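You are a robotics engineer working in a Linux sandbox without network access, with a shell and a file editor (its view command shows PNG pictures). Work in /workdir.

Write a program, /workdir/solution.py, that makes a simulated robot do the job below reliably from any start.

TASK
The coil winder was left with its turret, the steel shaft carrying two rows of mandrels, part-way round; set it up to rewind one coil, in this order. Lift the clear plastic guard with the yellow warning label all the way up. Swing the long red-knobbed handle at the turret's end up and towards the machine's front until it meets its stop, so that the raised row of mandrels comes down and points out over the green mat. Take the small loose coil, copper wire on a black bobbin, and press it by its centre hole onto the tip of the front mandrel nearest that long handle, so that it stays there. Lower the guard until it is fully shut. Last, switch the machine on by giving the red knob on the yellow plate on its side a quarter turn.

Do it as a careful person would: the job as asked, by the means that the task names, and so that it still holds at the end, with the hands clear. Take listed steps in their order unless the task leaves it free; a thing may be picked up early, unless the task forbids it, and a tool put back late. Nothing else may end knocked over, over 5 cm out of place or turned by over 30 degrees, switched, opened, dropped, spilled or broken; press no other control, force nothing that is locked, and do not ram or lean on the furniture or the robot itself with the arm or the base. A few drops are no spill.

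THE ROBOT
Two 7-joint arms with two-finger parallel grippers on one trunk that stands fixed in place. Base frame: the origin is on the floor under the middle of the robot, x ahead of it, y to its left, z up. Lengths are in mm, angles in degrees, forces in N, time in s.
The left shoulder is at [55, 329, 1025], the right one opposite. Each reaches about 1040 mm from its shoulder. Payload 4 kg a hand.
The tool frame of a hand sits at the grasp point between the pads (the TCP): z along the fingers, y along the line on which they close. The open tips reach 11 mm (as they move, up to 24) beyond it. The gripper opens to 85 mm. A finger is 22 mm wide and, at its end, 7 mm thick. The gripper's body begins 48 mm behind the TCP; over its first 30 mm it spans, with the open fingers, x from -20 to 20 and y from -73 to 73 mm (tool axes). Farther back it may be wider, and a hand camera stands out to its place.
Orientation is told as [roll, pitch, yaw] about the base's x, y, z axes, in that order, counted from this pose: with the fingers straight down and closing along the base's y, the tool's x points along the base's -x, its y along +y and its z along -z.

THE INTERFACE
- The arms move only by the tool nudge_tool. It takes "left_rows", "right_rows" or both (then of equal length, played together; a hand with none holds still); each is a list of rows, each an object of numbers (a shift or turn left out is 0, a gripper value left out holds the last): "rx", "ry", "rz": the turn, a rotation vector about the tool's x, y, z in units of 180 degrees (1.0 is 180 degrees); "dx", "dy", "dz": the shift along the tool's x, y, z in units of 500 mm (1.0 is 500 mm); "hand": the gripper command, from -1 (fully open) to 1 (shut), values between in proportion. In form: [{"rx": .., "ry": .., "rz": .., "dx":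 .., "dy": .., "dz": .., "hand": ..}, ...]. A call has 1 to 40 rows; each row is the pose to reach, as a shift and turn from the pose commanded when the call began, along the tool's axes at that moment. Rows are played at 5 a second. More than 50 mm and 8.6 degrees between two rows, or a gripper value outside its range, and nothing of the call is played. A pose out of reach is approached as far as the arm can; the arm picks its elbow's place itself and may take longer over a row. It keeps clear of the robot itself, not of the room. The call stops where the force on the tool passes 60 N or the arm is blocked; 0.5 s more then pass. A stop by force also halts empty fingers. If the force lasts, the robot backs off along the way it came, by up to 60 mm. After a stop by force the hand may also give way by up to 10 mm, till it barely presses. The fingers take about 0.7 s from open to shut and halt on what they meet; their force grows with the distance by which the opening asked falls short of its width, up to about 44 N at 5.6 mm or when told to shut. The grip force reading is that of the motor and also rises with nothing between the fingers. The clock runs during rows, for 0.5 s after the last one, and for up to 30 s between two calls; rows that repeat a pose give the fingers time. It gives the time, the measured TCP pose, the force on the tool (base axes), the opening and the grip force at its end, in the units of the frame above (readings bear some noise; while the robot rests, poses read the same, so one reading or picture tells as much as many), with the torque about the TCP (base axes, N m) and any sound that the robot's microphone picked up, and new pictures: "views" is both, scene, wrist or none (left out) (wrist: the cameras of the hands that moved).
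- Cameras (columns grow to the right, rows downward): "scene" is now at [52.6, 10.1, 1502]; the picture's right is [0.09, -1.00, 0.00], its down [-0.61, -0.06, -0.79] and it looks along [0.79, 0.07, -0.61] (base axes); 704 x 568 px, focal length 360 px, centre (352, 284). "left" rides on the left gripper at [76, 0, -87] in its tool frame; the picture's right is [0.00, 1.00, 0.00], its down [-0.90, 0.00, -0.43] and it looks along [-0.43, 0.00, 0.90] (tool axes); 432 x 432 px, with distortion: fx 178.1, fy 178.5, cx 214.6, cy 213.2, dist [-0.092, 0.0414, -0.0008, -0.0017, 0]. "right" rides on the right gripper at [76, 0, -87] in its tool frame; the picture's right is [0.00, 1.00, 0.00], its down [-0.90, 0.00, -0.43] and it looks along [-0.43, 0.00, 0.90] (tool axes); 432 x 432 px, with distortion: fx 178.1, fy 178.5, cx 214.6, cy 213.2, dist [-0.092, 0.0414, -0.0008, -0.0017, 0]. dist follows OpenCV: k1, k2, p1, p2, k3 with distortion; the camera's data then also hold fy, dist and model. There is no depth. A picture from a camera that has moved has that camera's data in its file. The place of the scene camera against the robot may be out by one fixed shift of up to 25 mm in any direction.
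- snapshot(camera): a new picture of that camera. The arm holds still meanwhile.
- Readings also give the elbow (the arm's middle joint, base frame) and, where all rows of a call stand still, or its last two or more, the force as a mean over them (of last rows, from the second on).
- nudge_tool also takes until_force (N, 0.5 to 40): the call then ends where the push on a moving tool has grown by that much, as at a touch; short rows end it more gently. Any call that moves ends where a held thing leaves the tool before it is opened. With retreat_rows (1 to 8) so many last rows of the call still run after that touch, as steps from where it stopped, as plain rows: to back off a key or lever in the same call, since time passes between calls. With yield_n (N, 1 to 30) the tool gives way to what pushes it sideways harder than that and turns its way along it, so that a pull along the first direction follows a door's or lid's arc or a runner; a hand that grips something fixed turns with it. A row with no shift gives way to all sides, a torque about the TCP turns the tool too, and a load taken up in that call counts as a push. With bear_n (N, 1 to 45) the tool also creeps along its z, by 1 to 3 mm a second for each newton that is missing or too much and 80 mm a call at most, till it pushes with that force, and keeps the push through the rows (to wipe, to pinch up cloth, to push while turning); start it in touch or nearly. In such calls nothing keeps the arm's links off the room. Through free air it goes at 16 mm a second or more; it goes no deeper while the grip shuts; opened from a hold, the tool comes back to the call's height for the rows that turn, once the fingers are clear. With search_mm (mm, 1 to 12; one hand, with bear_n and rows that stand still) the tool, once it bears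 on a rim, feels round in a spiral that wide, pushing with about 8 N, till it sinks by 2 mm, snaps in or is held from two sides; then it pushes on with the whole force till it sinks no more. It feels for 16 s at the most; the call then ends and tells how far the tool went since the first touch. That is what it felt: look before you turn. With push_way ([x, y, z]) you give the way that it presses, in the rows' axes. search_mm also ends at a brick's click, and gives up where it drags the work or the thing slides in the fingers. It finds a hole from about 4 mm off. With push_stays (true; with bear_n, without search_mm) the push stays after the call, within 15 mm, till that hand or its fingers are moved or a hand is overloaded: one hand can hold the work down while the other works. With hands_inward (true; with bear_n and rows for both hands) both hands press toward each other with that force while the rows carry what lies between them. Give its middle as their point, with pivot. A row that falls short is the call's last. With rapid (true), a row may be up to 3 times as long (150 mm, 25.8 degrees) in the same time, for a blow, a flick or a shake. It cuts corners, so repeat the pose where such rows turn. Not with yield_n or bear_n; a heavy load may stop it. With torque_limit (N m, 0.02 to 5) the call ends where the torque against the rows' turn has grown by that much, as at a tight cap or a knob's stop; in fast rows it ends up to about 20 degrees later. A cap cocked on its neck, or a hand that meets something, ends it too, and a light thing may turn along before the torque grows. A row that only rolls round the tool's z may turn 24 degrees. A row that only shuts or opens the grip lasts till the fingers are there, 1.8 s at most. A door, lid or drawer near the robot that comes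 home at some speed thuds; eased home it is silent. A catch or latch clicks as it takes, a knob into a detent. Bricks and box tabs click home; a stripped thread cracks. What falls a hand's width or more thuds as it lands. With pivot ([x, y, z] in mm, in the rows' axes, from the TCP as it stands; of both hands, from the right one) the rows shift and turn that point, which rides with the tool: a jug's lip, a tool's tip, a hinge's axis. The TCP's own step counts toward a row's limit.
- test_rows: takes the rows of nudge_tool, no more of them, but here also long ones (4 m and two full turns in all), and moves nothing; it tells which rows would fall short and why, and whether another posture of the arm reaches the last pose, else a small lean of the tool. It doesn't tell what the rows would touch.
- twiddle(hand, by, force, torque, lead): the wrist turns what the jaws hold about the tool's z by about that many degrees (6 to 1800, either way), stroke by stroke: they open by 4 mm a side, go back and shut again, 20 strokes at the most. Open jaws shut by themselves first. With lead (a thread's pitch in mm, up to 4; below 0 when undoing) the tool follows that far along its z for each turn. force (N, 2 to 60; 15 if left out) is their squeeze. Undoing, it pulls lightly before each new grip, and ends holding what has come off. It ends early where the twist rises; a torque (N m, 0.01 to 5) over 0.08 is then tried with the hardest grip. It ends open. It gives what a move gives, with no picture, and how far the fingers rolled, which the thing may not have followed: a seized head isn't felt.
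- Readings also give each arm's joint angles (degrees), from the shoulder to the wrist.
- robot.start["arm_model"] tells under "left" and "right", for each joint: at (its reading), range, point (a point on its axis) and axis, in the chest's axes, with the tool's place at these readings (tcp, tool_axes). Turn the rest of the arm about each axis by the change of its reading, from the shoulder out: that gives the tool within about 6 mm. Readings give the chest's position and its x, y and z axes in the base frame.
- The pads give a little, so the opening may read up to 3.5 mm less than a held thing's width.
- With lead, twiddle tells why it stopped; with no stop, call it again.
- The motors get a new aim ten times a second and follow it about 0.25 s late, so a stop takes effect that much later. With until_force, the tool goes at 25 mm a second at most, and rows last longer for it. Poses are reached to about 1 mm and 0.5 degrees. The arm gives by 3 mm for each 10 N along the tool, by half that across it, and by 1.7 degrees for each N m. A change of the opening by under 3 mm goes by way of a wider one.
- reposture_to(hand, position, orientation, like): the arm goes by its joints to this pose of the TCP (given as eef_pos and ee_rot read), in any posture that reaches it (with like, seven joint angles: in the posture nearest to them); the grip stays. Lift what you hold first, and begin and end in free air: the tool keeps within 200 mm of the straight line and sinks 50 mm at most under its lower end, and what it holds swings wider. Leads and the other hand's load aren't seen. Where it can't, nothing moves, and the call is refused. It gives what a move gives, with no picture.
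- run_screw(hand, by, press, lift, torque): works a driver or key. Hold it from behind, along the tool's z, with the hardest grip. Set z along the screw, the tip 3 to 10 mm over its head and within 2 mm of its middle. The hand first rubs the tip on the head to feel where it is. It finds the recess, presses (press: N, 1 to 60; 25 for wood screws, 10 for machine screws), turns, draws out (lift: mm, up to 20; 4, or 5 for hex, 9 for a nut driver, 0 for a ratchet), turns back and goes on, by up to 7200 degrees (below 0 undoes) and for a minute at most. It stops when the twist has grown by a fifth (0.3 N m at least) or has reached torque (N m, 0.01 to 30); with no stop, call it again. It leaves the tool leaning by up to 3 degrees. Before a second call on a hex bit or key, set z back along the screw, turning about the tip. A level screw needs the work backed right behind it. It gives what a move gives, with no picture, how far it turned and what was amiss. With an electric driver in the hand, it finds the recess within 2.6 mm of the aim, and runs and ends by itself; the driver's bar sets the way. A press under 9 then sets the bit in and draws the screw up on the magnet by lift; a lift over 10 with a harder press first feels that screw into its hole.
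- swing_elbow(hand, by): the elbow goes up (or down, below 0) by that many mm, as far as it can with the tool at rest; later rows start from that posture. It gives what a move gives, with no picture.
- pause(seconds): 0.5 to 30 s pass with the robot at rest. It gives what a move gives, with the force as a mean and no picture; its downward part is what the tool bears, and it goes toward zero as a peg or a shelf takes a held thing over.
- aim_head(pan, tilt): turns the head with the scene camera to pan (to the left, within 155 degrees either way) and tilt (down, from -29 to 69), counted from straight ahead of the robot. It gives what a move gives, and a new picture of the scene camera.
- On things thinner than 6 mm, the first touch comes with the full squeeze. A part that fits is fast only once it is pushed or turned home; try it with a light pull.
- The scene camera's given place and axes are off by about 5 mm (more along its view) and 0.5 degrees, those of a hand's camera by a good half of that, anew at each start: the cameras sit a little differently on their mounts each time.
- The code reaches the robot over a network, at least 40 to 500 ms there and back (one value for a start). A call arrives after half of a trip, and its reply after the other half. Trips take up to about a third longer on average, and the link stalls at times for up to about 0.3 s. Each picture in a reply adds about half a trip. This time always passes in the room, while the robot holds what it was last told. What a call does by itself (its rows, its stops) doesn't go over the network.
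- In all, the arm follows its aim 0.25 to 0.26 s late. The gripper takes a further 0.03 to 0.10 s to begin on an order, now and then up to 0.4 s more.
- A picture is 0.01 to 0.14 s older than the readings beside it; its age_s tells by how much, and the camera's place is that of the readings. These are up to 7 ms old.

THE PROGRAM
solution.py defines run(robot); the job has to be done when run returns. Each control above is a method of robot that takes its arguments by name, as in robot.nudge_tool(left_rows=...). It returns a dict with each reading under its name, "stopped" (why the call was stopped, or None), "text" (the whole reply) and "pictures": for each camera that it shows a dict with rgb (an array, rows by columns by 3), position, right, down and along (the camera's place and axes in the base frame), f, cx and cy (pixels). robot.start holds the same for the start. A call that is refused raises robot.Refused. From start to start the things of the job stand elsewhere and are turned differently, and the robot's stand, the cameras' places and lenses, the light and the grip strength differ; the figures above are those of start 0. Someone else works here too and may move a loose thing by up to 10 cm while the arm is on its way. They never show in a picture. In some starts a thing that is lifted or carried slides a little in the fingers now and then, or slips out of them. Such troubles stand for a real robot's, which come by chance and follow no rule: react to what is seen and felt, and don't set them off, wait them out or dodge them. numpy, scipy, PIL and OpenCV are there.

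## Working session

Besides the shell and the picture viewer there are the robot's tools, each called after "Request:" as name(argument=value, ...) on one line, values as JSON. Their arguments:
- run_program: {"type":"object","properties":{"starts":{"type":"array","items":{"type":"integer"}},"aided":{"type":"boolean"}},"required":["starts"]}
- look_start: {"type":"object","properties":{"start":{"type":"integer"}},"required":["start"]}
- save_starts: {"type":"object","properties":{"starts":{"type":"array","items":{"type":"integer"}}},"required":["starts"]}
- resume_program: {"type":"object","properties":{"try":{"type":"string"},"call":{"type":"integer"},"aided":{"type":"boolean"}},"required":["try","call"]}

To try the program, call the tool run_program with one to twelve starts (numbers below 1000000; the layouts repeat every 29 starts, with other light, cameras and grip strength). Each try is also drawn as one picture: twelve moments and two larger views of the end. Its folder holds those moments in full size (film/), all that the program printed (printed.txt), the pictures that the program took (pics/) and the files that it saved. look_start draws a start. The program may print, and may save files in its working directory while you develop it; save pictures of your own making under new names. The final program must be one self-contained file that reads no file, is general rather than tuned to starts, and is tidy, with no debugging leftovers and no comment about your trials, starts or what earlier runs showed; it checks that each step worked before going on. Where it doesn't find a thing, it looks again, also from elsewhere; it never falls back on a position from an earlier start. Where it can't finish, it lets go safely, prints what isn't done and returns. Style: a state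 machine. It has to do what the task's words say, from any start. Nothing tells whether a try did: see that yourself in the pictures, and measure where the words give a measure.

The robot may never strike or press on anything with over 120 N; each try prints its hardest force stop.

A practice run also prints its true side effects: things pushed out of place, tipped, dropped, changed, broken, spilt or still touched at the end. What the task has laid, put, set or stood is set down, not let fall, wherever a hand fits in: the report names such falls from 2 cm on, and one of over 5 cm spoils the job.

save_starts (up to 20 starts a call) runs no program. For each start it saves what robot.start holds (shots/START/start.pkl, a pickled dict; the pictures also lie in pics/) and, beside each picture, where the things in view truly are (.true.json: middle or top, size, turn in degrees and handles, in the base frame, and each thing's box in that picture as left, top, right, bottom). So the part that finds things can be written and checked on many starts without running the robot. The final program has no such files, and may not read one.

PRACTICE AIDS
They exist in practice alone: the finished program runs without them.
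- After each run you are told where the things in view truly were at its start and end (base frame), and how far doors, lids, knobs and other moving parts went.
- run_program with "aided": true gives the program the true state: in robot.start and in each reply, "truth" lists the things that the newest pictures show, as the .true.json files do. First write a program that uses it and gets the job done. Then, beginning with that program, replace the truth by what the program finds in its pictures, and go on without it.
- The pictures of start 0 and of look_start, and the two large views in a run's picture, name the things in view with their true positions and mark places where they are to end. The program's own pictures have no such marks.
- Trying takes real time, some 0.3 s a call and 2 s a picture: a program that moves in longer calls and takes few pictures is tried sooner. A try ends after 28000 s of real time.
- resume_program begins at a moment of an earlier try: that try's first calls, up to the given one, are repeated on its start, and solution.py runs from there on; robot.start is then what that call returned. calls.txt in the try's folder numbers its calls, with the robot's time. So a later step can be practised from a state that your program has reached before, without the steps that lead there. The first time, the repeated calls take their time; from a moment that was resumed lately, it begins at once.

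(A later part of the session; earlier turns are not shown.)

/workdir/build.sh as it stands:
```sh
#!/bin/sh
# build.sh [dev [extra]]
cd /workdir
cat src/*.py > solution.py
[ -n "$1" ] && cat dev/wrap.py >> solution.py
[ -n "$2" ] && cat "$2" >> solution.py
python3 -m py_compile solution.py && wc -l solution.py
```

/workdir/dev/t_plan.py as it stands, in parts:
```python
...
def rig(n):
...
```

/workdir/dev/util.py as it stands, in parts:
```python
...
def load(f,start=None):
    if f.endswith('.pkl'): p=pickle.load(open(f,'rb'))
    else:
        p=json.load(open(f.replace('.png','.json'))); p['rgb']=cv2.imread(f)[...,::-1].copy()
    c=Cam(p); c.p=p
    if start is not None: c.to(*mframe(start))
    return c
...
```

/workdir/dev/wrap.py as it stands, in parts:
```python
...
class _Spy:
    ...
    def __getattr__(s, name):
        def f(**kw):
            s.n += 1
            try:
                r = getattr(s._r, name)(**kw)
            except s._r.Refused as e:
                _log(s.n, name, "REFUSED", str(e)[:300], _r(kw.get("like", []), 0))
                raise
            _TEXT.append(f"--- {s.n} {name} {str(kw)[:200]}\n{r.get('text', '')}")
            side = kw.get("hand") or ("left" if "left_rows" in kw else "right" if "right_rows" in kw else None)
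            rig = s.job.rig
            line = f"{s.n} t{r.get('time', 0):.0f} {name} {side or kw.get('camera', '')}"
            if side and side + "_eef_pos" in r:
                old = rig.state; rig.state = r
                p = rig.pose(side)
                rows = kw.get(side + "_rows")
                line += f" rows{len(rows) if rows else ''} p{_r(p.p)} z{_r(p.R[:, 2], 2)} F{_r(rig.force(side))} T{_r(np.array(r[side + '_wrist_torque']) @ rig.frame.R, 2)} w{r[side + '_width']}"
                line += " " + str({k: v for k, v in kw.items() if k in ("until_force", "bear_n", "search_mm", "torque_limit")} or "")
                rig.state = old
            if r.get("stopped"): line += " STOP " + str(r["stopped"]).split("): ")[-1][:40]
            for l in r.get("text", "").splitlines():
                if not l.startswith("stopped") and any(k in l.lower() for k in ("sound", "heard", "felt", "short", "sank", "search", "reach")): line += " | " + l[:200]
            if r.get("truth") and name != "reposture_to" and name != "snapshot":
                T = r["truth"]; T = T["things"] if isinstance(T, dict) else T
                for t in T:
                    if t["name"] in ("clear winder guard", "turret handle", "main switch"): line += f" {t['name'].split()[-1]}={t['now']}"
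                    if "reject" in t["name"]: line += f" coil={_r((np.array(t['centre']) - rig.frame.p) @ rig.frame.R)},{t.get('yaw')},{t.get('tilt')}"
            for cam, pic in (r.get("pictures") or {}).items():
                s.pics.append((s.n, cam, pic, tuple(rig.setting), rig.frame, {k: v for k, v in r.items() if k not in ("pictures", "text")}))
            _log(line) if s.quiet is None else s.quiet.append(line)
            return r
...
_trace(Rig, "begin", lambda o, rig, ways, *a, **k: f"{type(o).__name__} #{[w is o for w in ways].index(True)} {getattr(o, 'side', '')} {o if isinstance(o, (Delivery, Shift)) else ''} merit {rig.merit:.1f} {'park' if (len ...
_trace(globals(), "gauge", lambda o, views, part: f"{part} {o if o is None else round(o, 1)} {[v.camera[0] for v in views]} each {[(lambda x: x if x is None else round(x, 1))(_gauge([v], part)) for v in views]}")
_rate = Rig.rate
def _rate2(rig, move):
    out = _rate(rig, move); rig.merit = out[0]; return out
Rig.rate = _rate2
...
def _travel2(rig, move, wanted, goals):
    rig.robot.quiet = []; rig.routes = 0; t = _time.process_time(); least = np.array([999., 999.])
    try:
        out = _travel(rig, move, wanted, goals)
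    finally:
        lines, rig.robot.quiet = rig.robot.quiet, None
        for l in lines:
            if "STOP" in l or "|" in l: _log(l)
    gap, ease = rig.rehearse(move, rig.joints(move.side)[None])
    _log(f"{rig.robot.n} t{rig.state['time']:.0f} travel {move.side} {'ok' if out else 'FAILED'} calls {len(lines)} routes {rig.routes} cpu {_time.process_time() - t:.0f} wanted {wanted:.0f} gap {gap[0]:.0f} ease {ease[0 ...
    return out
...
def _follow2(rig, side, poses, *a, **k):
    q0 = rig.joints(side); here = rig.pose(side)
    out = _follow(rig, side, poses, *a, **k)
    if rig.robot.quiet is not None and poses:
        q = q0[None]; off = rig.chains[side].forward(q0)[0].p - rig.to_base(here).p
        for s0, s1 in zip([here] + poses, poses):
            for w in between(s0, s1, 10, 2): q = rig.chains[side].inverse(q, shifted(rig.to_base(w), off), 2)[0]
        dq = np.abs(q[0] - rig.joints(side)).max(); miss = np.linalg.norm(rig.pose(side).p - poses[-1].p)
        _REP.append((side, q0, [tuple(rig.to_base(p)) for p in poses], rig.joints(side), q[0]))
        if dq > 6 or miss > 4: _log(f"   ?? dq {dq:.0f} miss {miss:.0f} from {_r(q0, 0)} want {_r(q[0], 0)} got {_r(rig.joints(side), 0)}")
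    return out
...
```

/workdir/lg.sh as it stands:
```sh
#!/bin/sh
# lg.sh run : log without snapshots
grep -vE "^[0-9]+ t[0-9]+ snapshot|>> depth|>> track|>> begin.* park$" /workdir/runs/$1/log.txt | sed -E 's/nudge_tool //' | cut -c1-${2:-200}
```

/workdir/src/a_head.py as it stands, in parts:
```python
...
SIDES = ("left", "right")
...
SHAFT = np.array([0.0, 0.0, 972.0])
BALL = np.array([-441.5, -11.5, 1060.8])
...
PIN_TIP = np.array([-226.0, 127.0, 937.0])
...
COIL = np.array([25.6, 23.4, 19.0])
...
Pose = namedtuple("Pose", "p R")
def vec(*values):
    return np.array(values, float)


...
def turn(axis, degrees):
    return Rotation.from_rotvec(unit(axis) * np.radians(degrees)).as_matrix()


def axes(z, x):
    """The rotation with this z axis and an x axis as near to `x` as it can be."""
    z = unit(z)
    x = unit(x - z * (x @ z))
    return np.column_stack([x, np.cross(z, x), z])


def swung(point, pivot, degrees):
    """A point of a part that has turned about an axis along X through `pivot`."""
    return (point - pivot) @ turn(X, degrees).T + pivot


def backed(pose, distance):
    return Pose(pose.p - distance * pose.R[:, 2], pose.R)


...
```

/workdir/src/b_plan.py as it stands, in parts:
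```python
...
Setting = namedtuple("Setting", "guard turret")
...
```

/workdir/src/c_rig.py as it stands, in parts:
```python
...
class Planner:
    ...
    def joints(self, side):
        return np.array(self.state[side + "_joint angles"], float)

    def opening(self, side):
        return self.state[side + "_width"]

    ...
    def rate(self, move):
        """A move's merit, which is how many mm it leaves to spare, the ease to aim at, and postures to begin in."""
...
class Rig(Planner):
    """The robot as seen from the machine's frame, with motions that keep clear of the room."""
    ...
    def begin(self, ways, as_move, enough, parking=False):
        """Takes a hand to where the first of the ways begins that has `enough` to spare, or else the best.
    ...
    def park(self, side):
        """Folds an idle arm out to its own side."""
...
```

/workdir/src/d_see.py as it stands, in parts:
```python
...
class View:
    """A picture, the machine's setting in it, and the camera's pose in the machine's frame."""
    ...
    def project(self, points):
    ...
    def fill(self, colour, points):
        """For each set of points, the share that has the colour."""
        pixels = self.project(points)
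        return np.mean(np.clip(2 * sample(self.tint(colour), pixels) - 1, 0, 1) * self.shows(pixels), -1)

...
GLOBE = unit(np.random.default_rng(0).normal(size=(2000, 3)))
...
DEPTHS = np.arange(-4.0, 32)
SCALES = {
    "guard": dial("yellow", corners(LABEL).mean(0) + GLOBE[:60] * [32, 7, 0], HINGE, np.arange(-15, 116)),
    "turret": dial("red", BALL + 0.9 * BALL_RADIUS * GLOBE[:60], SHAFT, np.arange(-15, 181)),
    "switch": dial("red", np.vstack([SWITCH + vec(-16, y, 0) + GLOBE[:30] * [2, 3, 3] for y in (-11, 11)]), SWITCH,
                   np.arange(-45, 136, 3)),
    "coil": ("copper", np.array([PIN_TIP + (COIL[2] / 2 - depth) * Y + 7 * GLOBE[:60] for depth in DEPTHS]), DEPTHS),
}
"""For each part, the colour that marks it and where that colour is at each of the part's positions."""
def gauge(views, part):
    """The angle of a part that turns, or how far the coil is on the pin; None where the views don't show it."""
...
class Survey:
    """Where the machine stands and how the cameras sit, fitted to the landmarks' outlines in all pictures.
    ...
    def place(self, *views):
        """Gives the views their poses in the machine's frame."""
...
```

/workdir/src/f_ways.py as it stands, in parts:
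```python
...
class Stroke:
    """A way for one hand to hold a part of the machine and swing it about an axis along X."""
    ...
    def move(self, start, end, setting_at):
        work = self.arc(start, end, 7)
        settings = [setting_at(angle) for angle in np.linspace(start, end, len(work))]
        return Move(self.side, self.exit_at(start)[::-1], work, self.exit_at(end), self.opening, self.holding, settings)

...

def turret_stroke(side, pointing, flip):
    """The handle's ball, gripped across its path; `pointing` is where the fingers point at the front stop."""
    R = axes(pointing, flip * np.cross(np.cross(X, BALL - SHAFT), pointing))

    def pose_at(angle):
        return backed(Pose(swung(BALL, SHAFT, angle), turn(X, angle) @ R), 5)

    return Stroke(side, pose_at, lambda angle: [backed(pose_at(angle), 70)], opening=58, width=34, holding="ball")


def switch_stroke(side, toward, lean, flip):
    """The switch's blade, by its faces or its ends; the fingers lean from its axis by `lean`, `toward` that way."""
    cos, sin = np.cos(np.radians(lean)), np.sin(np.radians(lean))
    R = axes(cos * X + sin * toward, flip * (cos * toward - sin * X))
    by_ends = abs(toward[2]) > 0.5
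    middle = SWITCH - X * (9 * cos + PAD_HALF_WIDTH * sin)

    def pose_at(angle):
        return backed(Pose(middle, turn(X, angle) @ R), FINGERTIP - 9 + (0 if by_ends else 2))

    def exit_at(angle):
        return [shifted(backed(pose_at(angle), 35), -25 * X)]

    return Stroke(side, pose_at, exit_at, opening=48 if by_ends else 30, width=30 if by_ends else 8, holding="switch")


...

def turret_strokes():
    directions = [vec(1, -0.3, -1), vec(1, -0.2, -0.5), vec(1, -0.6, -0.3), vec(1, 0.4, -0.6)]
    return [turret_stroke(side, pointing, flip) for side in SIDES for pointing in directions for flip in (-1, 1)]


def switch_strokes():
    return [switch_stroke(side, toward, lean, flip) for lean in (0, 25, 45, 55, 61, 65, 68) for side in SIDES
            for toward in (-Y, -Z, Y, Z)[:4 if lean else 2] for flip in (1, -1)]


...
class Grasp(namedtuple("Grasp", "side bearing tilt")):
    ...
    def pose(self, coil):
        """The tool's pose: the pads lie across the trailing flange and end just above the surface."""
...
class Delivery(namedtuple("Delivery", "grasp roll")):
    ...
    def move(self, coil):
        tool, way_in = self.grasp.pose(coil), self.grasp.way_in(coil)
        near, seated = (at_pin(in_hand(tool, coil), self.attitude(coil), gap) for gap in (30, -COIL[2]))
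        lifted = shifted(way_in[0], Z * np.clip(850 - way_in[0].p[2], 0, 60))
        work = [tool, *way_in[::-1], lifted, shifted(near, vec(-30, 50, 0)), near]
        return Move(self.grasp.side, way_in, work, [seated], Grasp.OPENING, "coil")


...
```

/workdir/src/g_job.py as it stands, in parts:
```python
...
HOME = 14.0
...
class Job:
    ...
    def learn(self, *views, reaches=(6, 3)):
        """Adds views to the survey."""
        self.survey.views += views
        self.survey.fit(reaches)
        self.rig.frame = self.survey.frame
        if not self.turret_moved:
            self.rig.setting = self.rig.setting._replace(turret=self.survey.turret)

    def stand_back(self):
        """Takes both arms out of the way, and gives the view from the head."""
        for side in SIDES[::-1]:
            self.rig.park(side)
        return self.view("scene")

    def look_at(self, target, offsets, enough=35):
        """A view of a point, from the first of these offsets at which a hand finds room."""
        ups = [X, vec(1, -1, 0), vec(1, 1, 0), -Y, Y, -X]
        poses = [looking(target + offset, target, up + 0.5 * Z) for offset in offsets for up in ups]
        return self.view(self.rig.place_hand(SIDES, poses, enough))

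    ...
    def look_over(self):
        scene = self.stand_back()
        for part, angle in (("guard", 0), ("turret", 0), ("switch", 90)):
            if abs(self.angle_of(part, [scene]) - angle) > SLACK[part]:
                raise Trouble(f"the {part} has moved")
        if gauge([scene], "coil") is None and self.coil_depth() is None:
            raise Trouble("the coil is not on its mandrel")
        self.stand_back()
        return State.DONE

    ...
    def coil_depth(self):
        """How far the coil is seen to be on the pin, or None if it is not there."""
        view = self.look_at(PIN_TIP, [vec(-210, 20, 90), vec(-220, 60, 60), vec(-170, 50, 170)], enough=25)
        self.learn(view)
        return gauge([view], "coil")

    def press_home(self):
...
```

```bash
cd /workdir && python3 - <<'EOF'
s=open('src/f_ways.py').read()
a=s.index('def turret_stroke('); b=s.index('def switch_stroke(')
s=s[:a]+'''def turret_stroke(side, closing, pointing):
    """The handle's ball. The fingers' `closing` line turns with it, and they point as near to `pointing` as they can."""
    def pose_at(angle):
        y, z, x = axes(pointing, X).T if False else np.roll(axes(turn(X, angle) @ closing, pointing).T, 1, axis=0)
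        return backed(Pose(swung(BALL, SHAFT, angle), np.column_stack([x, y, z])), 5)

    return Stroke(side, pose_at, lambda angle: [backed(pose_at(angle), 70)], opening=58, width=34, holding="ball")


'''.replace("axes(pointing, X).T if False else ","")+s[b:]
open('src/f_ways.py','w').write(s)
EOF
cat > dev/t_tur.py <<'EOF'
exec(open('/workdir/dev/t_plan.py').read().split("if __name__")[0])
G=[]
for n in (0,1,2,11,5,15,10,13):
    g=rig(n); g.park('right'); g.park('left'); g.setting=Setting(100,80); G.append(g)
for cx in map(float,sys.argv[1:]):
 for cz in (0.13,-0.4):
  for p in ((1,-0.3,-1),(1,-0.8,-1),(1,0,-0.6),(1,-0.6,-0.3)):
    print(cx,cz,p,[[round(g.rate(turret_stroke('left',f*vec(cx,1,cz),vec(*p)).move(80,0,lambda x:g.setting._replace(turret=x)))[0]) for f in (-1,1)] for g in G],flush=True)
EOF
export OMP_NUM_THREADS=1; (python3 -W ignore dev/t_tur.py 0 > v/a.txt & (python3 -W ignore dev/t_tur.py 0.5) > v/b.txt; wait); cat v/a.txt v/b.txt;  ./lg.sh 016_start0 215 | sed -E 's/ switch=0.0//; s/ z\[[^]]*\]//; s/coil=.*//' | grep -E "w(3[345])\.[0-9]|\?\?|gauge|travel"
```

```text
0.0 0.13 (1, -0.3, -1) [[29, 30], [48, 47], [10, 9], [21, 21], [0, 0], [0, 0], [61, 61], [0, 0]]
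0.0 0.13 (1, -0.8, -1) [[0, 0], [0, 0], [0, 0], [0, 0], [0, 0], [0, 0], [68, 67], [6, 15]]
0.0 0.13 (1, 0, -0.6) [[30, 29], [40, 45], [26, 26], [48, 53], [27, 27], [52, 52], [29, 29], [0, 0]]
0.0 0.13 (1, -0.6, -0.3) [[0, 0], [0, 0], [0, 0], [0, 0], [0, 0], [0, 0], [70, 69], [22, 22]]
0.0 -0.4 (1, -0.3, -1) [[43, 45], [47, 48], [28, 29], [30, 30], [20, 20], [17, 17], [15, 15], [0, 0]]
0.0 -0.4 (1, -0.8, -1) [[30, 30], [49, 46], [26, 29], [36, 29], [11, 12], [21, 14], [42, 41], [0, 0]]
0.0 -0.4 (1, 0, -0.6) [[43, 45], [58, 50], [38, 32], [40, 35], [25, 25], [30, 28], [21, 21], [0, 0]]
0.0 -0.4 (1, -0.6, -0.3) [[19, 17], [29, 30], [12, 11], [22, 21], [0, 0], [0, 0], [35, 34], [8, 34]]
0.5 0.13 (1, -0.3, -1) [[65, 59], [82, 79], [62, 48], [72, 72], [12, 12], [34, 34], [84, 84], [3, 34]]
0.5 0.13 (1, -0.8, -1) [[0, 0], [30, 30], [0, 0], [0, 0], [0, 0], [0, 0], [72, 84], [44, 74]]
0.5 0.13 (1, 0, -0.6) [[47, 48], [57, 60], [50, 50], [60, 60], [53, 53], [58, 48], [65, 66], [0, 1]]
0.5 0.13 (1, -0.6, -0.3) [[0, 0], [0, 0], [0, 0], [0, 0], [0, 0], [0, 0], [84, 84], [45, 77]]
0.5 -0.4 (1, -0.3, -1) [[39, 52], [60, 42], [55, 51], [59, 67], [61, 64], [75, 75], [76, 76], [0, 22]]
0.5 -0.4 (1, -0.8, -1) [[55, 54], [68, 69], [0, 0], [17, 17], [0, 0], [0, 0], [76, 76], [30, 59]]
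0.5 -0.4 (1, 0, -0.6) [[7, 6], [42, 41], [0, 0], [23, 22], [0, 0], [15, 15], [70, 70], [0, 14]]
0.5 -0.4 (1, -0.6, -0.3) [[0, 0], [0, 0], [0, 0], [0, 0], [0, 0], [0, 0], [75, 75], [52, 75]]
   ?? dq 1 miss 5 from [48.0, -39.0, 56.0, 96.0, 53.0, 94.0, 134.0] want [29.0, -43.0, 50.0, 99.0, 60.0, 93.0, 124.0] got [28.0, -43.0, 49.0, 99.0, 60.0, 92.0, 124.0]
5 t10 travel right ok calls 2 routes 1 cpu 1 wanted 32 gap 80 ease 75 p[-794.0, -781.0, 1176.0] q[28.0, -43.0, 49.0, 99.0, 60.0, 92.0, 124.0]
9 t26 travel left ok calls 4 routes 1 cpu 1 wanted 32 gap 47 ease 40 p[-487.0, -48.0, 1010.0] q[40.0, 27.0, -40.0, 139.0, -61.0, -74.0, 3.0]
13 t40 travel left ok calls 3 routes 1 cpu 1 wanted 32 gap 333 ease 56 p[-808.0, 715.0, 1174.0] q[-11.0, -19.0, 53.0, 99.0, -153.0, -64.0, -25.0]
17 t55 travel right ok calls 3 routes 1 cpu 1 wanted 32 gap 7 ease 46 p[-284.0, -147.0, 1181.0] q[22.0, 11.0, -15.0, 92.0, 49.0, 42.0, 117.0]
  >> gauge (0.0s) guard 99.4 ['r', 's'] each [np.float64(100.5), np.float64(98.4)]
   ?? dq 2 miss 4 from [-79.0, 71.0, -106.0, 111.0, 2.0, 1.0, 145.0] want [-114.0, 50.0, -117.0, 122.0, 10.0, 72.0, 147.0] got [-116.0, 49.0, -117.0, 122.0, 9.0, 72.0, 149.0]
   ?? dq 1 miss 4 from [-116.0, 49.0, -117.0, 122.0, 9.0, 72.0, 149.0] want [-136.0, 22.0, -143.0, 92.0, 41.0, 67.0, 140.0] got [-135.0, 22.0, -142.0, 92.0, 41.0, 67.0, 141.0]
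35 t107 travel right ok calls 4 routes 1 cpu 2 wanted 32 gap 82 ease 36 p[-801.0, -782.0, 1174.0] q[-161.0, 32.0, -120.0, 96.0, 49.0, 77.0, 136.0]
  >> gauge (0.0s) guard 99.3 ['r', 's'] each [np.float64(100.5), np.float64(98.3)]
40 t121 travel left ok calls 3 routes 1 cpu 1 wanted 32 gap 74 ease 51 p[-496.0, -73.0, 1028.0] q[47.0, 13.0, -23.0, 116.0, -110.0, -43.0, -16.0]
43 t128 left rows2 p[-444.3, -88.2, 977.9] F[-3.1, 1.1, 0.3] T[0.18, 0.16, -0.15] w34.3  guard=100.0 handle=79.8 
44 t137 left rows40 p[-435.5, -18.5, 1070.9] F[18.2, -6.5, 7.4] T[-0.42, -0.12, -0.49] w34.3  guard=100.0 handle=3.5 
45 t139 left rows6 p[-436.1, -13.2, 1072.2] F[16.8, -4.4, 7.7] T[-0.56, -0.06, -0.42] w34.3  | heard: click guard=100.0 handle=0.5 
46 t141 left rows7 p[-436.5, -11.9, 1072.2] F[18.1, -9.3, 7.6] T[-0.22, -0.22, -0.44] w34.3  guard=100.0 handle=-0.0 
47 t143 left rows7 p[-437.0, -11.2, 1071.7] F[18.6, -15.0, 5.3] T[0.13, -0.2, -0.13] w34.3  guard=100.0 handle=-0.0 
48 t145 left rows5 p[-437.2, -11.3, 1071.8] F[0.6, 1.5, 1.5] T[-0.13, 0.01, -0.32] w34.3  guard=100.0 handle=0.1 
  >> gauge (0.0s) turret 1.5 ['l', 's'] each [np.float64(1.4), None]
55 t161 travel left ok calls 3 routes 1 cpu 1 wanted 32 gap 330 ease 99 p[-810.0, 713.0, 1176.0] q[12.0, -33.0, 54.0, 99.0, -133.0, -77.0, -44.0]
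  >> gauge (0.0s) turret 1.2 ['l', 's'] each [np.float64(1.4), np.float64(1.1)]
  >> gauge (0.0s) coil None ['s'] each [None]
61 t179 travel left ok calls 4 routes 1 cpu 1 wanted 32 gap 33 ease 53 p[-383.0, 421.0, 772.0] q[85.0, -92.0, 127.0, 133.0, -151.0, 25.0, -67.0]
   ?? dq 1 miss 5 from [40.0, -9.0, 11.0, 126.0, -98.0, -76.0, -5.0] want [19.0, 34.0, 13.0, 130.0, -49.0, -43.0, 3.0] got [19.0, 35.0, 13.0, 130.0, -50.0, -43.0, 3.0]
   ?? dq 1 miss 5 from [19.0, 35.0, 13.0, 130.0, -50.0, -43.0, 3.0] want [9.0, 44.0, 7.0, 130.0, -33.0, -37.0, -1.0] got [9.0, 43.0, 7.0, 131.0, -32.0, -37.0, -1.0]
69 t208 travel left ok calls 6 routes 1 cpu 1 wanted 32 gap 19 ease 55 p[-329.0, 378.0, 799.0] q[9.0, 43.0, 7.0, 131.0, -32.0, -37.0, -1.0]
92 t261 travel left ok calls 2 routes 1 cpu 0 wanted 25 gap 97 ease 31 p[-342.0, 181.0, 946.0] q[-44.0, 79.0, -41.0, 140.0, 50.0, -80.0, 89.0]
  >> gauge (0.0s) coil 24.5 ['l'] each [np.float64(24.5)]
   ?? dq 3 miss 5 from [-3.0, -4.0, -3.0, 114.0, 47.0, 33.0, 110.0] want [-8.0, -26.0, 26.0, 102.0, 38.0, 61.0, 137.0] got [-6.0, -28.0, 26.0, 103.0, 40.0, 62.0, 134.0]
97 t277 travel left ok calls 4 routes 1 cpu 0 wanted 32 gap 328 ease 67 p[-806.0, 716.0, 1175.0] q[-2.0, -23.0, 55.0, 99.0, 35.0, 67.0, 148.0]
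99 t286 travel right ok calls 2 routes 1 cpu 1 wanted 32 gap 7 ease 66 p[-286.0, -377.0, 1253.0] q[-79.0, 70.0, -106.0, 111.0, 26.0, 2.0, 122.0]
  >> gauge (0.0s) guard -1.3 ['r', 's'] each [np.float64(-1.3), None]
114 t330 travel right ok calls 3 routes 1 cpu 1 wanted 32 gap 83 ease 32 p[-801.0, -777.0, 1175.0] q[-26.0, -14.0, 44.0, 99.0, 19.0, 61.0, 162.0]
  >> gauge (0.0s) guard -1.2 ['r', 's'] each [np.float64(-1.3), np.float64(-0.5)]
  >> gauge (0.0s) switch -1.9 ['s'] each [np.float64(-1.9)]
   ?? dq 1 miss 4 from [-2.0, -23.0, 55.0, 99.0, 35.0, 68.0, 148.0] want [20.0, 12.0, 21.0, 106.0, 85.0, 95.0, 65.0] got [20.0, 12.0, 21.0, 107.0, 85.0, 94.0, 65.0]
121 t352 travel left ok calls 4 routes 1 cpu 1 wanted 27 gap 30 ease 35 p[-417.0, -291.0, 946.0] q[60.0, 62.0, -20.0, 98.0, 138.0, 87.0, -62.0]
  >> gauge (0.0s) switch 86.7 ['l', 's'] each [np.float64(88.4), np.float64(83.4)]
   ?? dq 3 miss 5 from [32.0, 19.0, -21.0, 65.0, 38.0, 12.0, -11.0] want [49.0, 14.0, 48.0, 74.0, 8.0, -6.0, -45.0] got [47.0, 14.0, 46.0, 74.0, 11.0, -6.0, -48.0]
   ?? dq 5 miss 5 from [47.0, 14.0, 46.0, 74.0, 11.0, -6.0, -48.0] want [41.0, 19.0, 81.0, 82.0, -25.0, -1.0, -71.0] got [41.0, 19.0, 81.0, 83.0, -30.0, -3.0, -66.0]
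138 t403 travel left ok calls 6 routes 1 cpu 1 wanted 32 gap 327 ease 84 p[-807.0, 714.0, 1175.0] q[9.0, 24.0, 130.0, 99.0, -37.0, 72.0, -142.0]
  >> gauge (0.0s) switch 86.8 ['l', 's'] each [np.float64(88.4), np.float64(83.6)]
  >> gauge (0.0s) guard -0.4 ['s'] each [np.float64(-0.4)]
  >> gauge (0.0s) turret 1.0 ['s'] each [np.float64(1.0)]
  >> gauge (0.0s) switch 83.2 ['s'] each [np.float64(83.2)]
  >> gauge (0.0s) coil 17.9 ['s'] each [np.float64(17.9)]
```

```bash
cd /workdir && python3 - <<'EOF'
s=open('src/f_ways.py').read()
a=s.index('def turret_strokes('); b=s.index('def switch_strokes(')
s=s[:a]+'''def turret_strokes():
    return [turret_stroke(side, flip * closing, pointing) for side in SIDES for closing in (vec(0.5, 1, 0.13), vec(0, 1, 0.13))
            for pointing in (vec(1, 0, -0.6), vec(1, -0.3, -1), vec(1, -0.6, -0.3)) for flip in (1, -1)]


'''+s[b:]
open('src/f_ways.py','w').write(s)
EOF
cat > dev/pp.py <<'EOF'
# helpers for pictures of a run
exec(open('/workdir/dev/mod.py').read())
import sys
def pics(run):
    out={}
    for n,cam,pic,setting,frame,r in pickle.load(open(f'/workdir/runs/{run}/pics.pkl','rb')):
        v=View(cam,pic,Setting(*setting)); F=Pose(*frame); v.pose=Pose((v.given.p-F.p)@F.R,F.R.T@v.given.R); out[n]=v
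    return out
def crop(v,point,half,s):
    c=np.round(v.project(point)).astype(int); im=np.pad(v.rgb[...,::-1].astype(np.uint8),((half,half),(half,half),(0,0)))
    c=np.clip(c,0,np.array(v.rgb.shape[1::-1]))
    return cv2.resize(im[c[1]:c[1]+2*half,c[0]:c[0]+2*half],None,fx=s,fy=s,interpolation=cv2.INTER_CUBIC)
def sheet(ims,cols,path):
    h=max(i.shape[0] for i in ims); w=max(i.shape[1] for i in ims); out=np.zeros((h*((len(ims)+cols-1)//cols),w*cols,3),np.uint8)
    for k,i in enumerate(ims): out[k//cols*h:k//cols*h+i.shape[0],k%cols*w:k%cols*w+i.shape[1]]=i
    cv2.imwrite(path,out)
EOF
python3 -W ignore - <<'EOF'
exec(open('/workdir/dev/pp.py').read())
ims=[]
for run in ('016_start0','016_start13'):
    P=pics(run); v=P[93]; print(v.pose.p)
    ims+=[crop(v,PIN_TIP,216,1),crop(v,PIN_TIP-9*Y,36,6)]
    print(np.round(v.fill('copper',SCALES['coil'][1]),2).tolist())
    n=max(k for k in P if P[k].camera=='scene'); ims.append(crop(P[n],PIN_TIP,27,8))
sheet(ims,3,'/workdir/v/a.png')
EOF
```

```text
[-445.1  187.4  996.9]
[0.0, 0.0, 0.0, 0.0, 0.0, 0.0, 0.0, 0.0, 0.0, 0.0, 0.009999999776482582, 0.029999999329447746, 0.07999999821186066, 0.11999999731779099, 0.15000000596046448, 0.1899999976158142, 0.25999999046325684, 0.36000001430511475, 0.4699999988079071, 0.550000011920929, 0.6299999952316284, 0.6899999976158142, 0.7400000095367432, 0.800000011920929, 0.8500000238418579, 0.8700000047683716, 0.8999999761581421, 0.9300000071525574, 0.9700000286102295, 0.9900000095367432, 0.9700000286102295, 0.8799999952316284, 0.8100000023841858, 0.7099999785423279, 0.5799999833106995, 0.5]
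[-436.   147.9 1027.5]
[0.0, 0.0, 0.0, 0.0, 0.0, 0.0, 0.0, 0.0, 0.0, 0.0, 0.0, 0.0, 0.0, 0.05000000074505806, 0.10000000149011612, 0.1599999964237213, 0.20999999344348907, 0.2800000011920929, 0.3199999928474426, 0.3499999940395355, 0.38999998569488525, 0.4399999976158142, 0.5099999904632568, 0.6000000238418579, 0.6399999856948853, 0.6600000262260437, 0.7099999785423279, 0.7200000286102295, 0.7300000190734863, 0.7099999785423279, 0.6399999856948853, 0.5799999833106995, 0.550000011920929, 0.5299999713897705, 0.4399999976158142, 0.3700000047683716]
```

View /workdir/v/a.png

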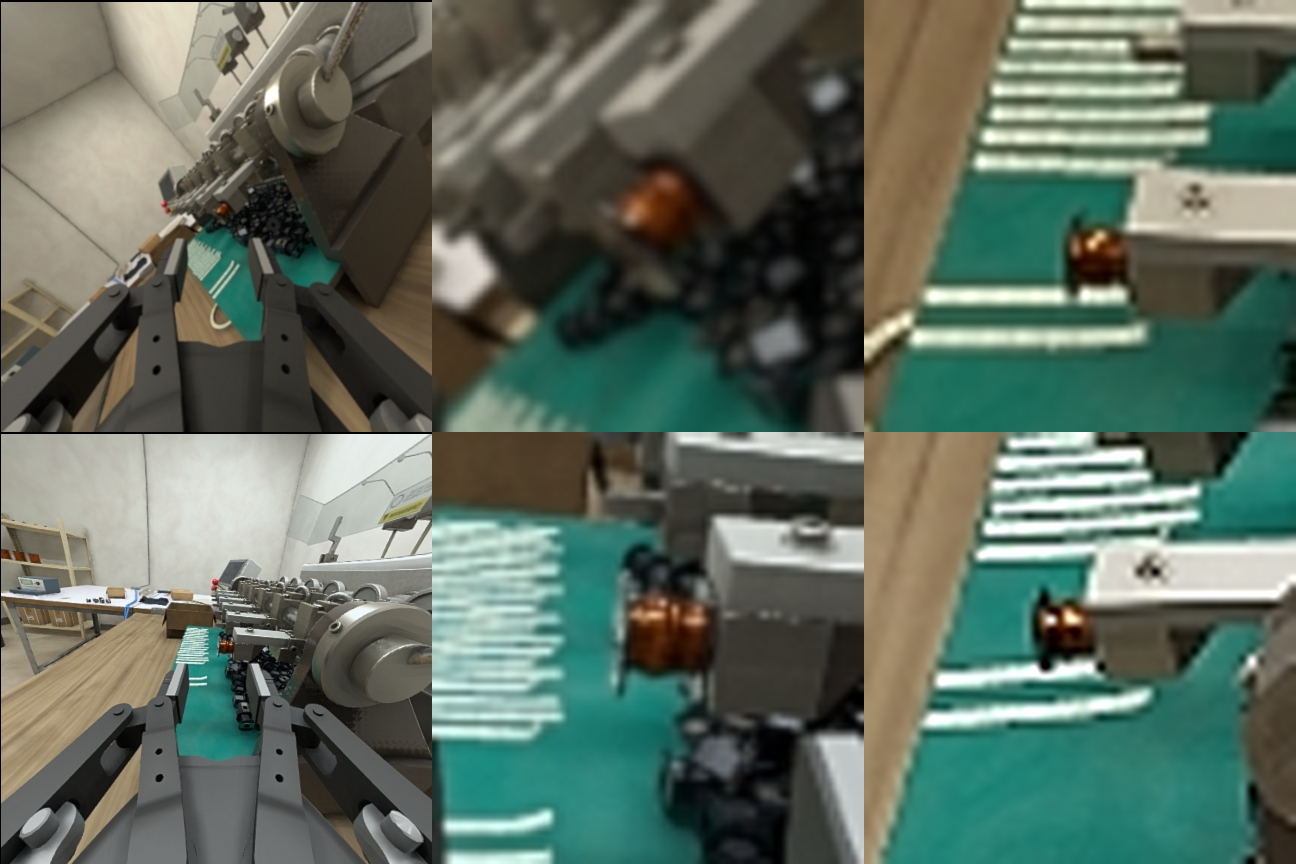

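```bash
cd /workdir && python3 - <<'EOF'
def sub(path, old, new):
    s=open(path).read(); assert s.count(old)==1,(path,old[:60],s.count(old)); open(path,'w').write(s.replace(old,new))
sub('src/d_see.py','''    "coil": ("copper", np.array([PIN_TIP + (COIL[2] / 2 - depth) * Y + 7 * GLOBE[:60] for depth in DEPTHS]), DEPTHS),
''','''    "coil": ("copper", np.array([PIN_TIP + vec(-9, COIL[2] / 2 - depth, 5) + GLOBE[:60] * [4, 7, 4] for depth in DEPTHS]),
             DEPTHS),
''')
sub('src/g_job.py','''        """How far the coil is seen to be on the pin, or None if it is not there."""
        view = self.look_at(PIN_TIP, [vec(-210, 20, 90), vec(-220, 60, 60), vec(-170, 50, 170)], enough=25)
        self.learn(view)
        return gauge([view], "coil")
''','''        """How far the coil is seen to be on the pin, or None if it is not there; in doubt, a hand looks closely."""
        depth = gauge([self.stand_back()], "coil")
        if depth is None or depth < HOME + 2:
            view = self.look_at(PIN_TIP, [vec(-210, 20, 90), vec(-220, 60, 60), vec(-170, 50, 170)], enough=25)
            self.learn(view)
            depth = gauge([view], "coil")
        return depth
''')
sub('src/g_job.py','''        if gauge([scene], "coil") is None and self.coil_depth() is None:''','''        if self.coil_depth() is None:''')
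s=open('dev/wrap.py').read()
s=s.replace("round(x, 1))(_gauge","round(float(x), 1))(_gauge").replace("if dq > 6 or miss > 4:","if dq > 8 or miss > 9:")
s=s.replace('''    out = _rate(rig, move); rig.merit = out[0]; return out''','''    out = _rate(rig, move); rig.merit = out[0]; _MERIT[id(move)] = out[0]; return out''').replace("_rate = Rig.rate","_MERIT = {}\n_rate = Rig.rate")
s=s.replace("    rig.robot.quiet = []; rig.routes = 0;","    rig.merit = _MERIT[id(move)]; rig.robot.quiet = []; rig.routes = 0;")
s=s.replace("s.pics.append((s.n, cam, pic, tuple(rig.setting), rig.frame, {","s.pics.append((s.n, cam, pic, tuple(rig.setting), rig.frame, {'survey': s.job.survey.values.copy(), 'joints': {k: rig.joints(k) for k in SIDES}, 'widths': {k: rig.opening(k) for k in SIDES}, 'tools': {k: tuple(rig.pose(k)) for k in SIDES}, 'held': s.job.held and tuple(s.job.held), 'coil': s.job.coil and tuple(s.job.coil)} | {")
open('dev/wrap.py','w').write(s)
s=open('dev/pp.py').read()
s=s.replace("; out[n]=v","; out[n]=v; v.r=r\n        if 'survey' in r: S=Survey(); S.values=r['survey']; S.place(v)")
open('dev/pp.py','w').write(s)
EOF
cat > lg.sh <<'EOF'
#!/bin/sh
# lg.sh run : log without snapshots
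grep -vE "^[0-9]+ t[0-9]+ snapshot|>> depth|>> track|>> begin.* park$|>> learn" /workdir/runs/$1/log.txt | sed -E 's/nudge_tool //; s/ switch=0.0//; s/ z\[[^]]*\]//; s/np.float64//g; s/\.0([],])/\1/g; s/, /,/g; s/the force on the tool changed by as much/force/' | cut -c1-${2:-200}
EOF
./build.sh dev
```

```text
1625 solution.py
```

Request:
run_program(starts=[5,10,14,1], aided=true)

```text
start 5: the program ran to its end; ended at 455 s after 167 calls; force stops 0; side effects: none; picture: runs/017_start5/film.png
truly, at the start (base frame, mm): clear winder guard middle [920.0, -41.0, 1077.0], turned to -0.0 degrees (shut 0.0, open 100.0); turret handle middle [908.0, 132.0, 972.0], turned to 80.0 degrees (shut 0.0, open 180.0); loosely wound reject coil middle [587.0, 258.0, 719.0], turned -153.0 degrees; sixth side A mandrel top [674.0, 185.0, 1083.0], turned -180.0 degrees; main switch middle [562.0, -175.0, 945.0], turned to 0.0 degrees (shut 0.0, open 90.0); sixth winding flyer middle [674.0, -44.0, 1007.0], turned to 0.0 degrees (shut 0.0, open 360.0)
truly, at the end (base frame, mm): clear winder guard middle [920.0, -41.0, 1077.0], turned to -0.0 degrees (shut 0.0, open 100.0); turret handle middle [908.0, 133.0, 973.0], turned to 0.0 degrees (shut 0.0, open 180.0); loosely wound reject coil middle [674.0, 251.0, 937.0], turned 180.0 degrees; sixth side A mandrel top [674.0, 252.0, 941.0], turned -180.0 degrees; main switch middle [562.0, -175.0, 945.0], turned to 90.0 degrees (shut 0.0, open 90.0); open tin of degreasing paste middle [-400.0, -620.0, 876.0], turned -180.0 degrees
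truly, parts that move: clear winder guard turns from 0 (shut) to 100 (open) degrees: -0 at the start, -0 to 100 on the way, -0 at the end; turret handle turns from 0 (shut) to 180 (open) degrees: 80 at the start, -0 to 80 on the way, 0 at the end; main switch turns from 0 (shut) to 90 (open) degrees: 0 at the start, 0 to 90 on the way, 90 at the end; sixth winding flyer turns from 0 (shut) to 360 (open) degrees: 0 at the start, 0 to 0 on the way, 0 at the end; fifth winding flyer turns from 0 (shut) to 360 (open) degrees: 0 at the start, 0 to 0 on the way, 0 at the end; fourth winding flyer turns from 0 (shut) to 360 (open) degrees: 0 at the start, 0 to 0 on the way, 0 at the end; third winding flyer turns from 0 (shut) to 360 (open) degrees: 0 at the start, 0 to 0 on the way, 0 at the end; second winding flyer turns from 0 (shut) to 360 (open) degrees: 0 at the start, 0 to 0 on the way, 0 at the end
Done: the turret is at its stop, the coil on its mandrel, the guard shut and the machine on.
frame [900.33, 136.88, 0.37, 80.2] calls 167 cpu 55

start 10: the program ran to its end; ended at 471 s after 174 calls; force stops 0; side effects: none; picture: runs/017_start10/film.png
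truly, at the start (base frame, mm): clear winder guard middle [621.0, -680.0, 1077.0], turned to -0.0 degrees (shut 0.0, open 100.0); turret handle middle [735.0, -548.0, 972.0], turned to 80.0 degrees (shut 0.0, open 180.0); loosely wound reject coil middle [699.0, -177.0, 719.0], turned 56.0 degrees; sixth side A mandrel top [607.0, -346.0, 1083.0], turned 135.0 degrees; main switch middle [273.0, -521.0, 945.0], turned to 0.0 degrees (shut 0.0, open 90.0); sixth winding flyer middle [446.0, -507.0, 1007.0], turned to 0.0 degrees (shut 0.0, open 360.0); fifth winding flyer middle [516.0, -578.0, 1007.0], turned to 0.0 degrees (shut 0.0, open 360.0); fourth winding flyer middle [587.0, -649.0, 1007.0], turned to 0.0 degrees (shut 0.0, open 360.0); coil winder cord middle [-33.0, -828.0, 779.0]; low wire spool middle [66.0, -887.0, 764.0], turned 10.0 degrees; coil winder plug middle [-161.0, -910.0, 950.0], turned 135.0 degrees
truly, at the end (base frame, mm): clear winder guard middle [621.0, -680.0, 1077.0], turned to -0.0 degrees (shut 0.0, open 100.0); turret handle middle [736.0, -548.0, 973.0], turned to 0.1 degrees (shut 0.0, open 180.0); loosely wound reject coil middle [654.0, -299.0, 937.0], turned -135.0 degrees; sixth side A mandrel top [655.0, -298.0, 941.0], turned 135.0 degrees; main switch middle [273.0, -521.0, 945.0], turned to 90.0 degrees (shut 0.0, open 90.0); coil winder plug middle [-161.0, -910.0, 950.0], turned 135.0 degrees; coil winder cord middle [-33.0, -828.0, 779.0]
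truly, parts that move: clear winder guard turns from 0 (shut) to 100 (open) degrees: -0 at the start, -0 to 100 on the way, -0 at the end; turret handle turns from 0 (shut) to 180 (open) degrees: 80 at the start, -0 to 80.1 on the way, 0.1 at the end; main switch turns from 0 (shut) to 90 (open) degrees: 0 at the start, 0 to 90 on the way, 90 at the end; sixth winding flyer turns from 0 (shut) to 360 (open) degrees: 0 at the start, 0 to 0 on the way, 0 at the end; fifth winding flyer turns from 0 (shut) to 360 (open) degrees: 0 at the start, 0 to 0 on the way, 0 at the end; fourth winding flyer turns from 0 (shut) to 360 (open) degrees: 0 at the start, 0 to 0 on the way, 0 at the end; third winding flyer turns from 0 (shut) to 360 (open) degrees: 0 at the start, 0 to 0 on the way, 0 at the end; second winding flyer turns from 0 (shut) to 360 (open) degrees: 0 at the start, 0 to 0 on the way, 0 at the end
Done: the turret is at its stop, the coil on its mandrel, the guard shut and the machine on.
frame [731.75, -539.39, -44.75, 79.77] calls 174 cpu 67

start 14: the program ran to its end; ended at 868 s after 293 calls; force stops 0; side effects: none; picture: runs/017_start14/film.png
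truly, at the start (base frame, mm): clear winder guard middle [920.0, -91.0, 1077.0], turned to -0.0 degrees (shut 0.0, open 100.0); turret handle middle [908.0, 82.0, 972.0], turned to 80.0 degrees (shut 0.0, open 180.0); loosely wound reject coil middle [588.0, 253.0, 719.0], turned 55.0 degrees; sixth side A mandrel top [674.0, 135.0, 1083.0], turned -180.0 degrees; main switch middle [562.0, -225.0, 945.0], turned to 0.0 degrees (shut 0.0, open 90.0); sixth winding flyer middle [674.0, -94.0, 1007.0], turned to 0.0 degrees (shut 0.0, open 360.0)
truly, at the end (base frame, mm): clear winder guard middle [920.0, -91.0, 1077.0], turned to -0.0 degrees (shut 0.0, open 100.0); turret handle middle [908.0, 83.0, 973.0], turned to 0.0 degrees (shut 0.0, open 180.0); loosely wound reject coil middle [674.0, 201.0, 937.0], turned -90.0 degrees; sixth side A mandrel top [674.0, 202.0, 941.0], turned -180.0 degrees; main switch middle [562.0, -225.0, 945.0], turned to 90.0 degrees (shut 0.0, open 90.0); open tin of degreasing paste middle [-400.0, -670.0, 876.0], turned -180.0 degrees
truly, parts that move: clear winder guard turns from 0 (shut) to 100 (open) degrees: -0 at the start, -0 to 100 on the way, -0 at the end; turret handle turns from 0 (shut) to 180 (open) degrees: 80 at the start, -0 to 80 on the way, 0 at the end; main switch turns from 0 (shut) to 90 (open) degrees: 0 at the start, 0 to 90 on the way, 90 at the end; sixth winding flyer turns from 0 (shut) to 360 (open) degrees: 0 at the start, 0 to 0 on the way, 0 at the end; fifth winding flyer turns from 0 (shut) to 360 (open) degrees: 0 at the start, 0 to 0 on the way, 0 at the end; fourth winding flyer turns from 0 (shut) to 360 (open) degrees: 0 at the start, 0 to 0 on the way, 0 at the end; third winding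 flyer turns from 0 (shut) to 360 (open) degrees: 0 at the start, 0 to 0 on the way, 0 at the end; second winding flyer turns from 0 (shut) to 360 (open) degrees: 0 at the start, 0 to 0 on the way, 0 at the end
Trouble with finding the coil: the coil is not to be seen
Trouble with finding the coil: the coil is not to be seen
Done: the turret is at its stop, the coil on its mandrel, the guard shut and the machine on.
frame [900.82, 86.64, 0.21, 79.72] calls 293 cpu 116

start 1: the program ran to its end; ended at 322 s after 132 calls; force stops 0; side effects: none; picture: runs/017_start1/film.png
truly, at the start (base frame, mm): clear winder guard middle [970.0, -141.0, 1077.0], turned to -0.0 degrees (shut 0.0, open 100.0); turret handle middle [958.0, 32.0, 972.0], turned to 80.0 degrees (shut 0.0, open 180.0); loosely wound reject coil middle [670.0, 414.0, 719.0], turned 51.0 degrees; sixth side A mandrel top [724.0, 85.0, 1083.0], turned -180.0 degrees; main switch middle [612.0, -275.0, 945.0], turned to 0.0 degrees (shut 0.0, open 90.0); sixth winding flyer middle [724.0, -144.0, 1007.0], turned to 0.0 degrees (shut 0.0, open 360.0)
truly, at the end (base frame, mm): clear winder guard middle [970.0, -141.0, 1077.0], turned to -0.0 degrees (shut 0.0, open 100.0); turret handle middle [958.0, 33.0, 973.0], turned to 0.0 degrees (shut 0.0, open 180.0); loosely wound reject coil middle [724.0, 151.0, 937.0], turned -90.0 degrees; sixth side A mandrel top [724.0, 152.0, 941.0], turned -180.0 degrees; main switch middle [612.0, -275.0, 945.0], turned to 90.0 degrees (shut 0.0, open 90.0)
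truly, parts that move: clear winder guard turns from 0 (shut) to 100 (open) degrees: -0 at the start, -0 to 100 on the way, -0 at the end; turret handle turns from 0 (shut) to 180 (open) degrees: 80 at the start, 0 to 80 on the way, 0 at the end; main switch turns from 0 (shut) to 90 (open) degrees: 0 at the start, 0 to 90 on the way, 90 at the end; sixth winding flyer turns from 0 (shut) to 360 (open) degrees: 0 at the start, 0 to 0 on the way, 0 at the end; fifth winding flyer turns from 0 (shut) to 360 (open) degrees: 0 at the start, 0 to 0 on the way, 0 at the end; fourth winding flyer turns from 0 (shut) to 360 (open) degrees: 0 at the start, 0 to 0 on the way, 0 at the end; third winding flyer turns from 0 (shut) to 360 (open) degrees: 0 at the start, 0 to 0 on the way, 0 at the end; second winding flyer turns from 0 (shut) to 360 (open) degrees: 0 at the start, 0 to 0 on the way, 0 at the end
Done: the turret is at its stop, the coil on its mandrel, the guard shut and the machine on.
frame [949.33, 36.13, 0.17, 79.76] calls 132 cpu 27
```

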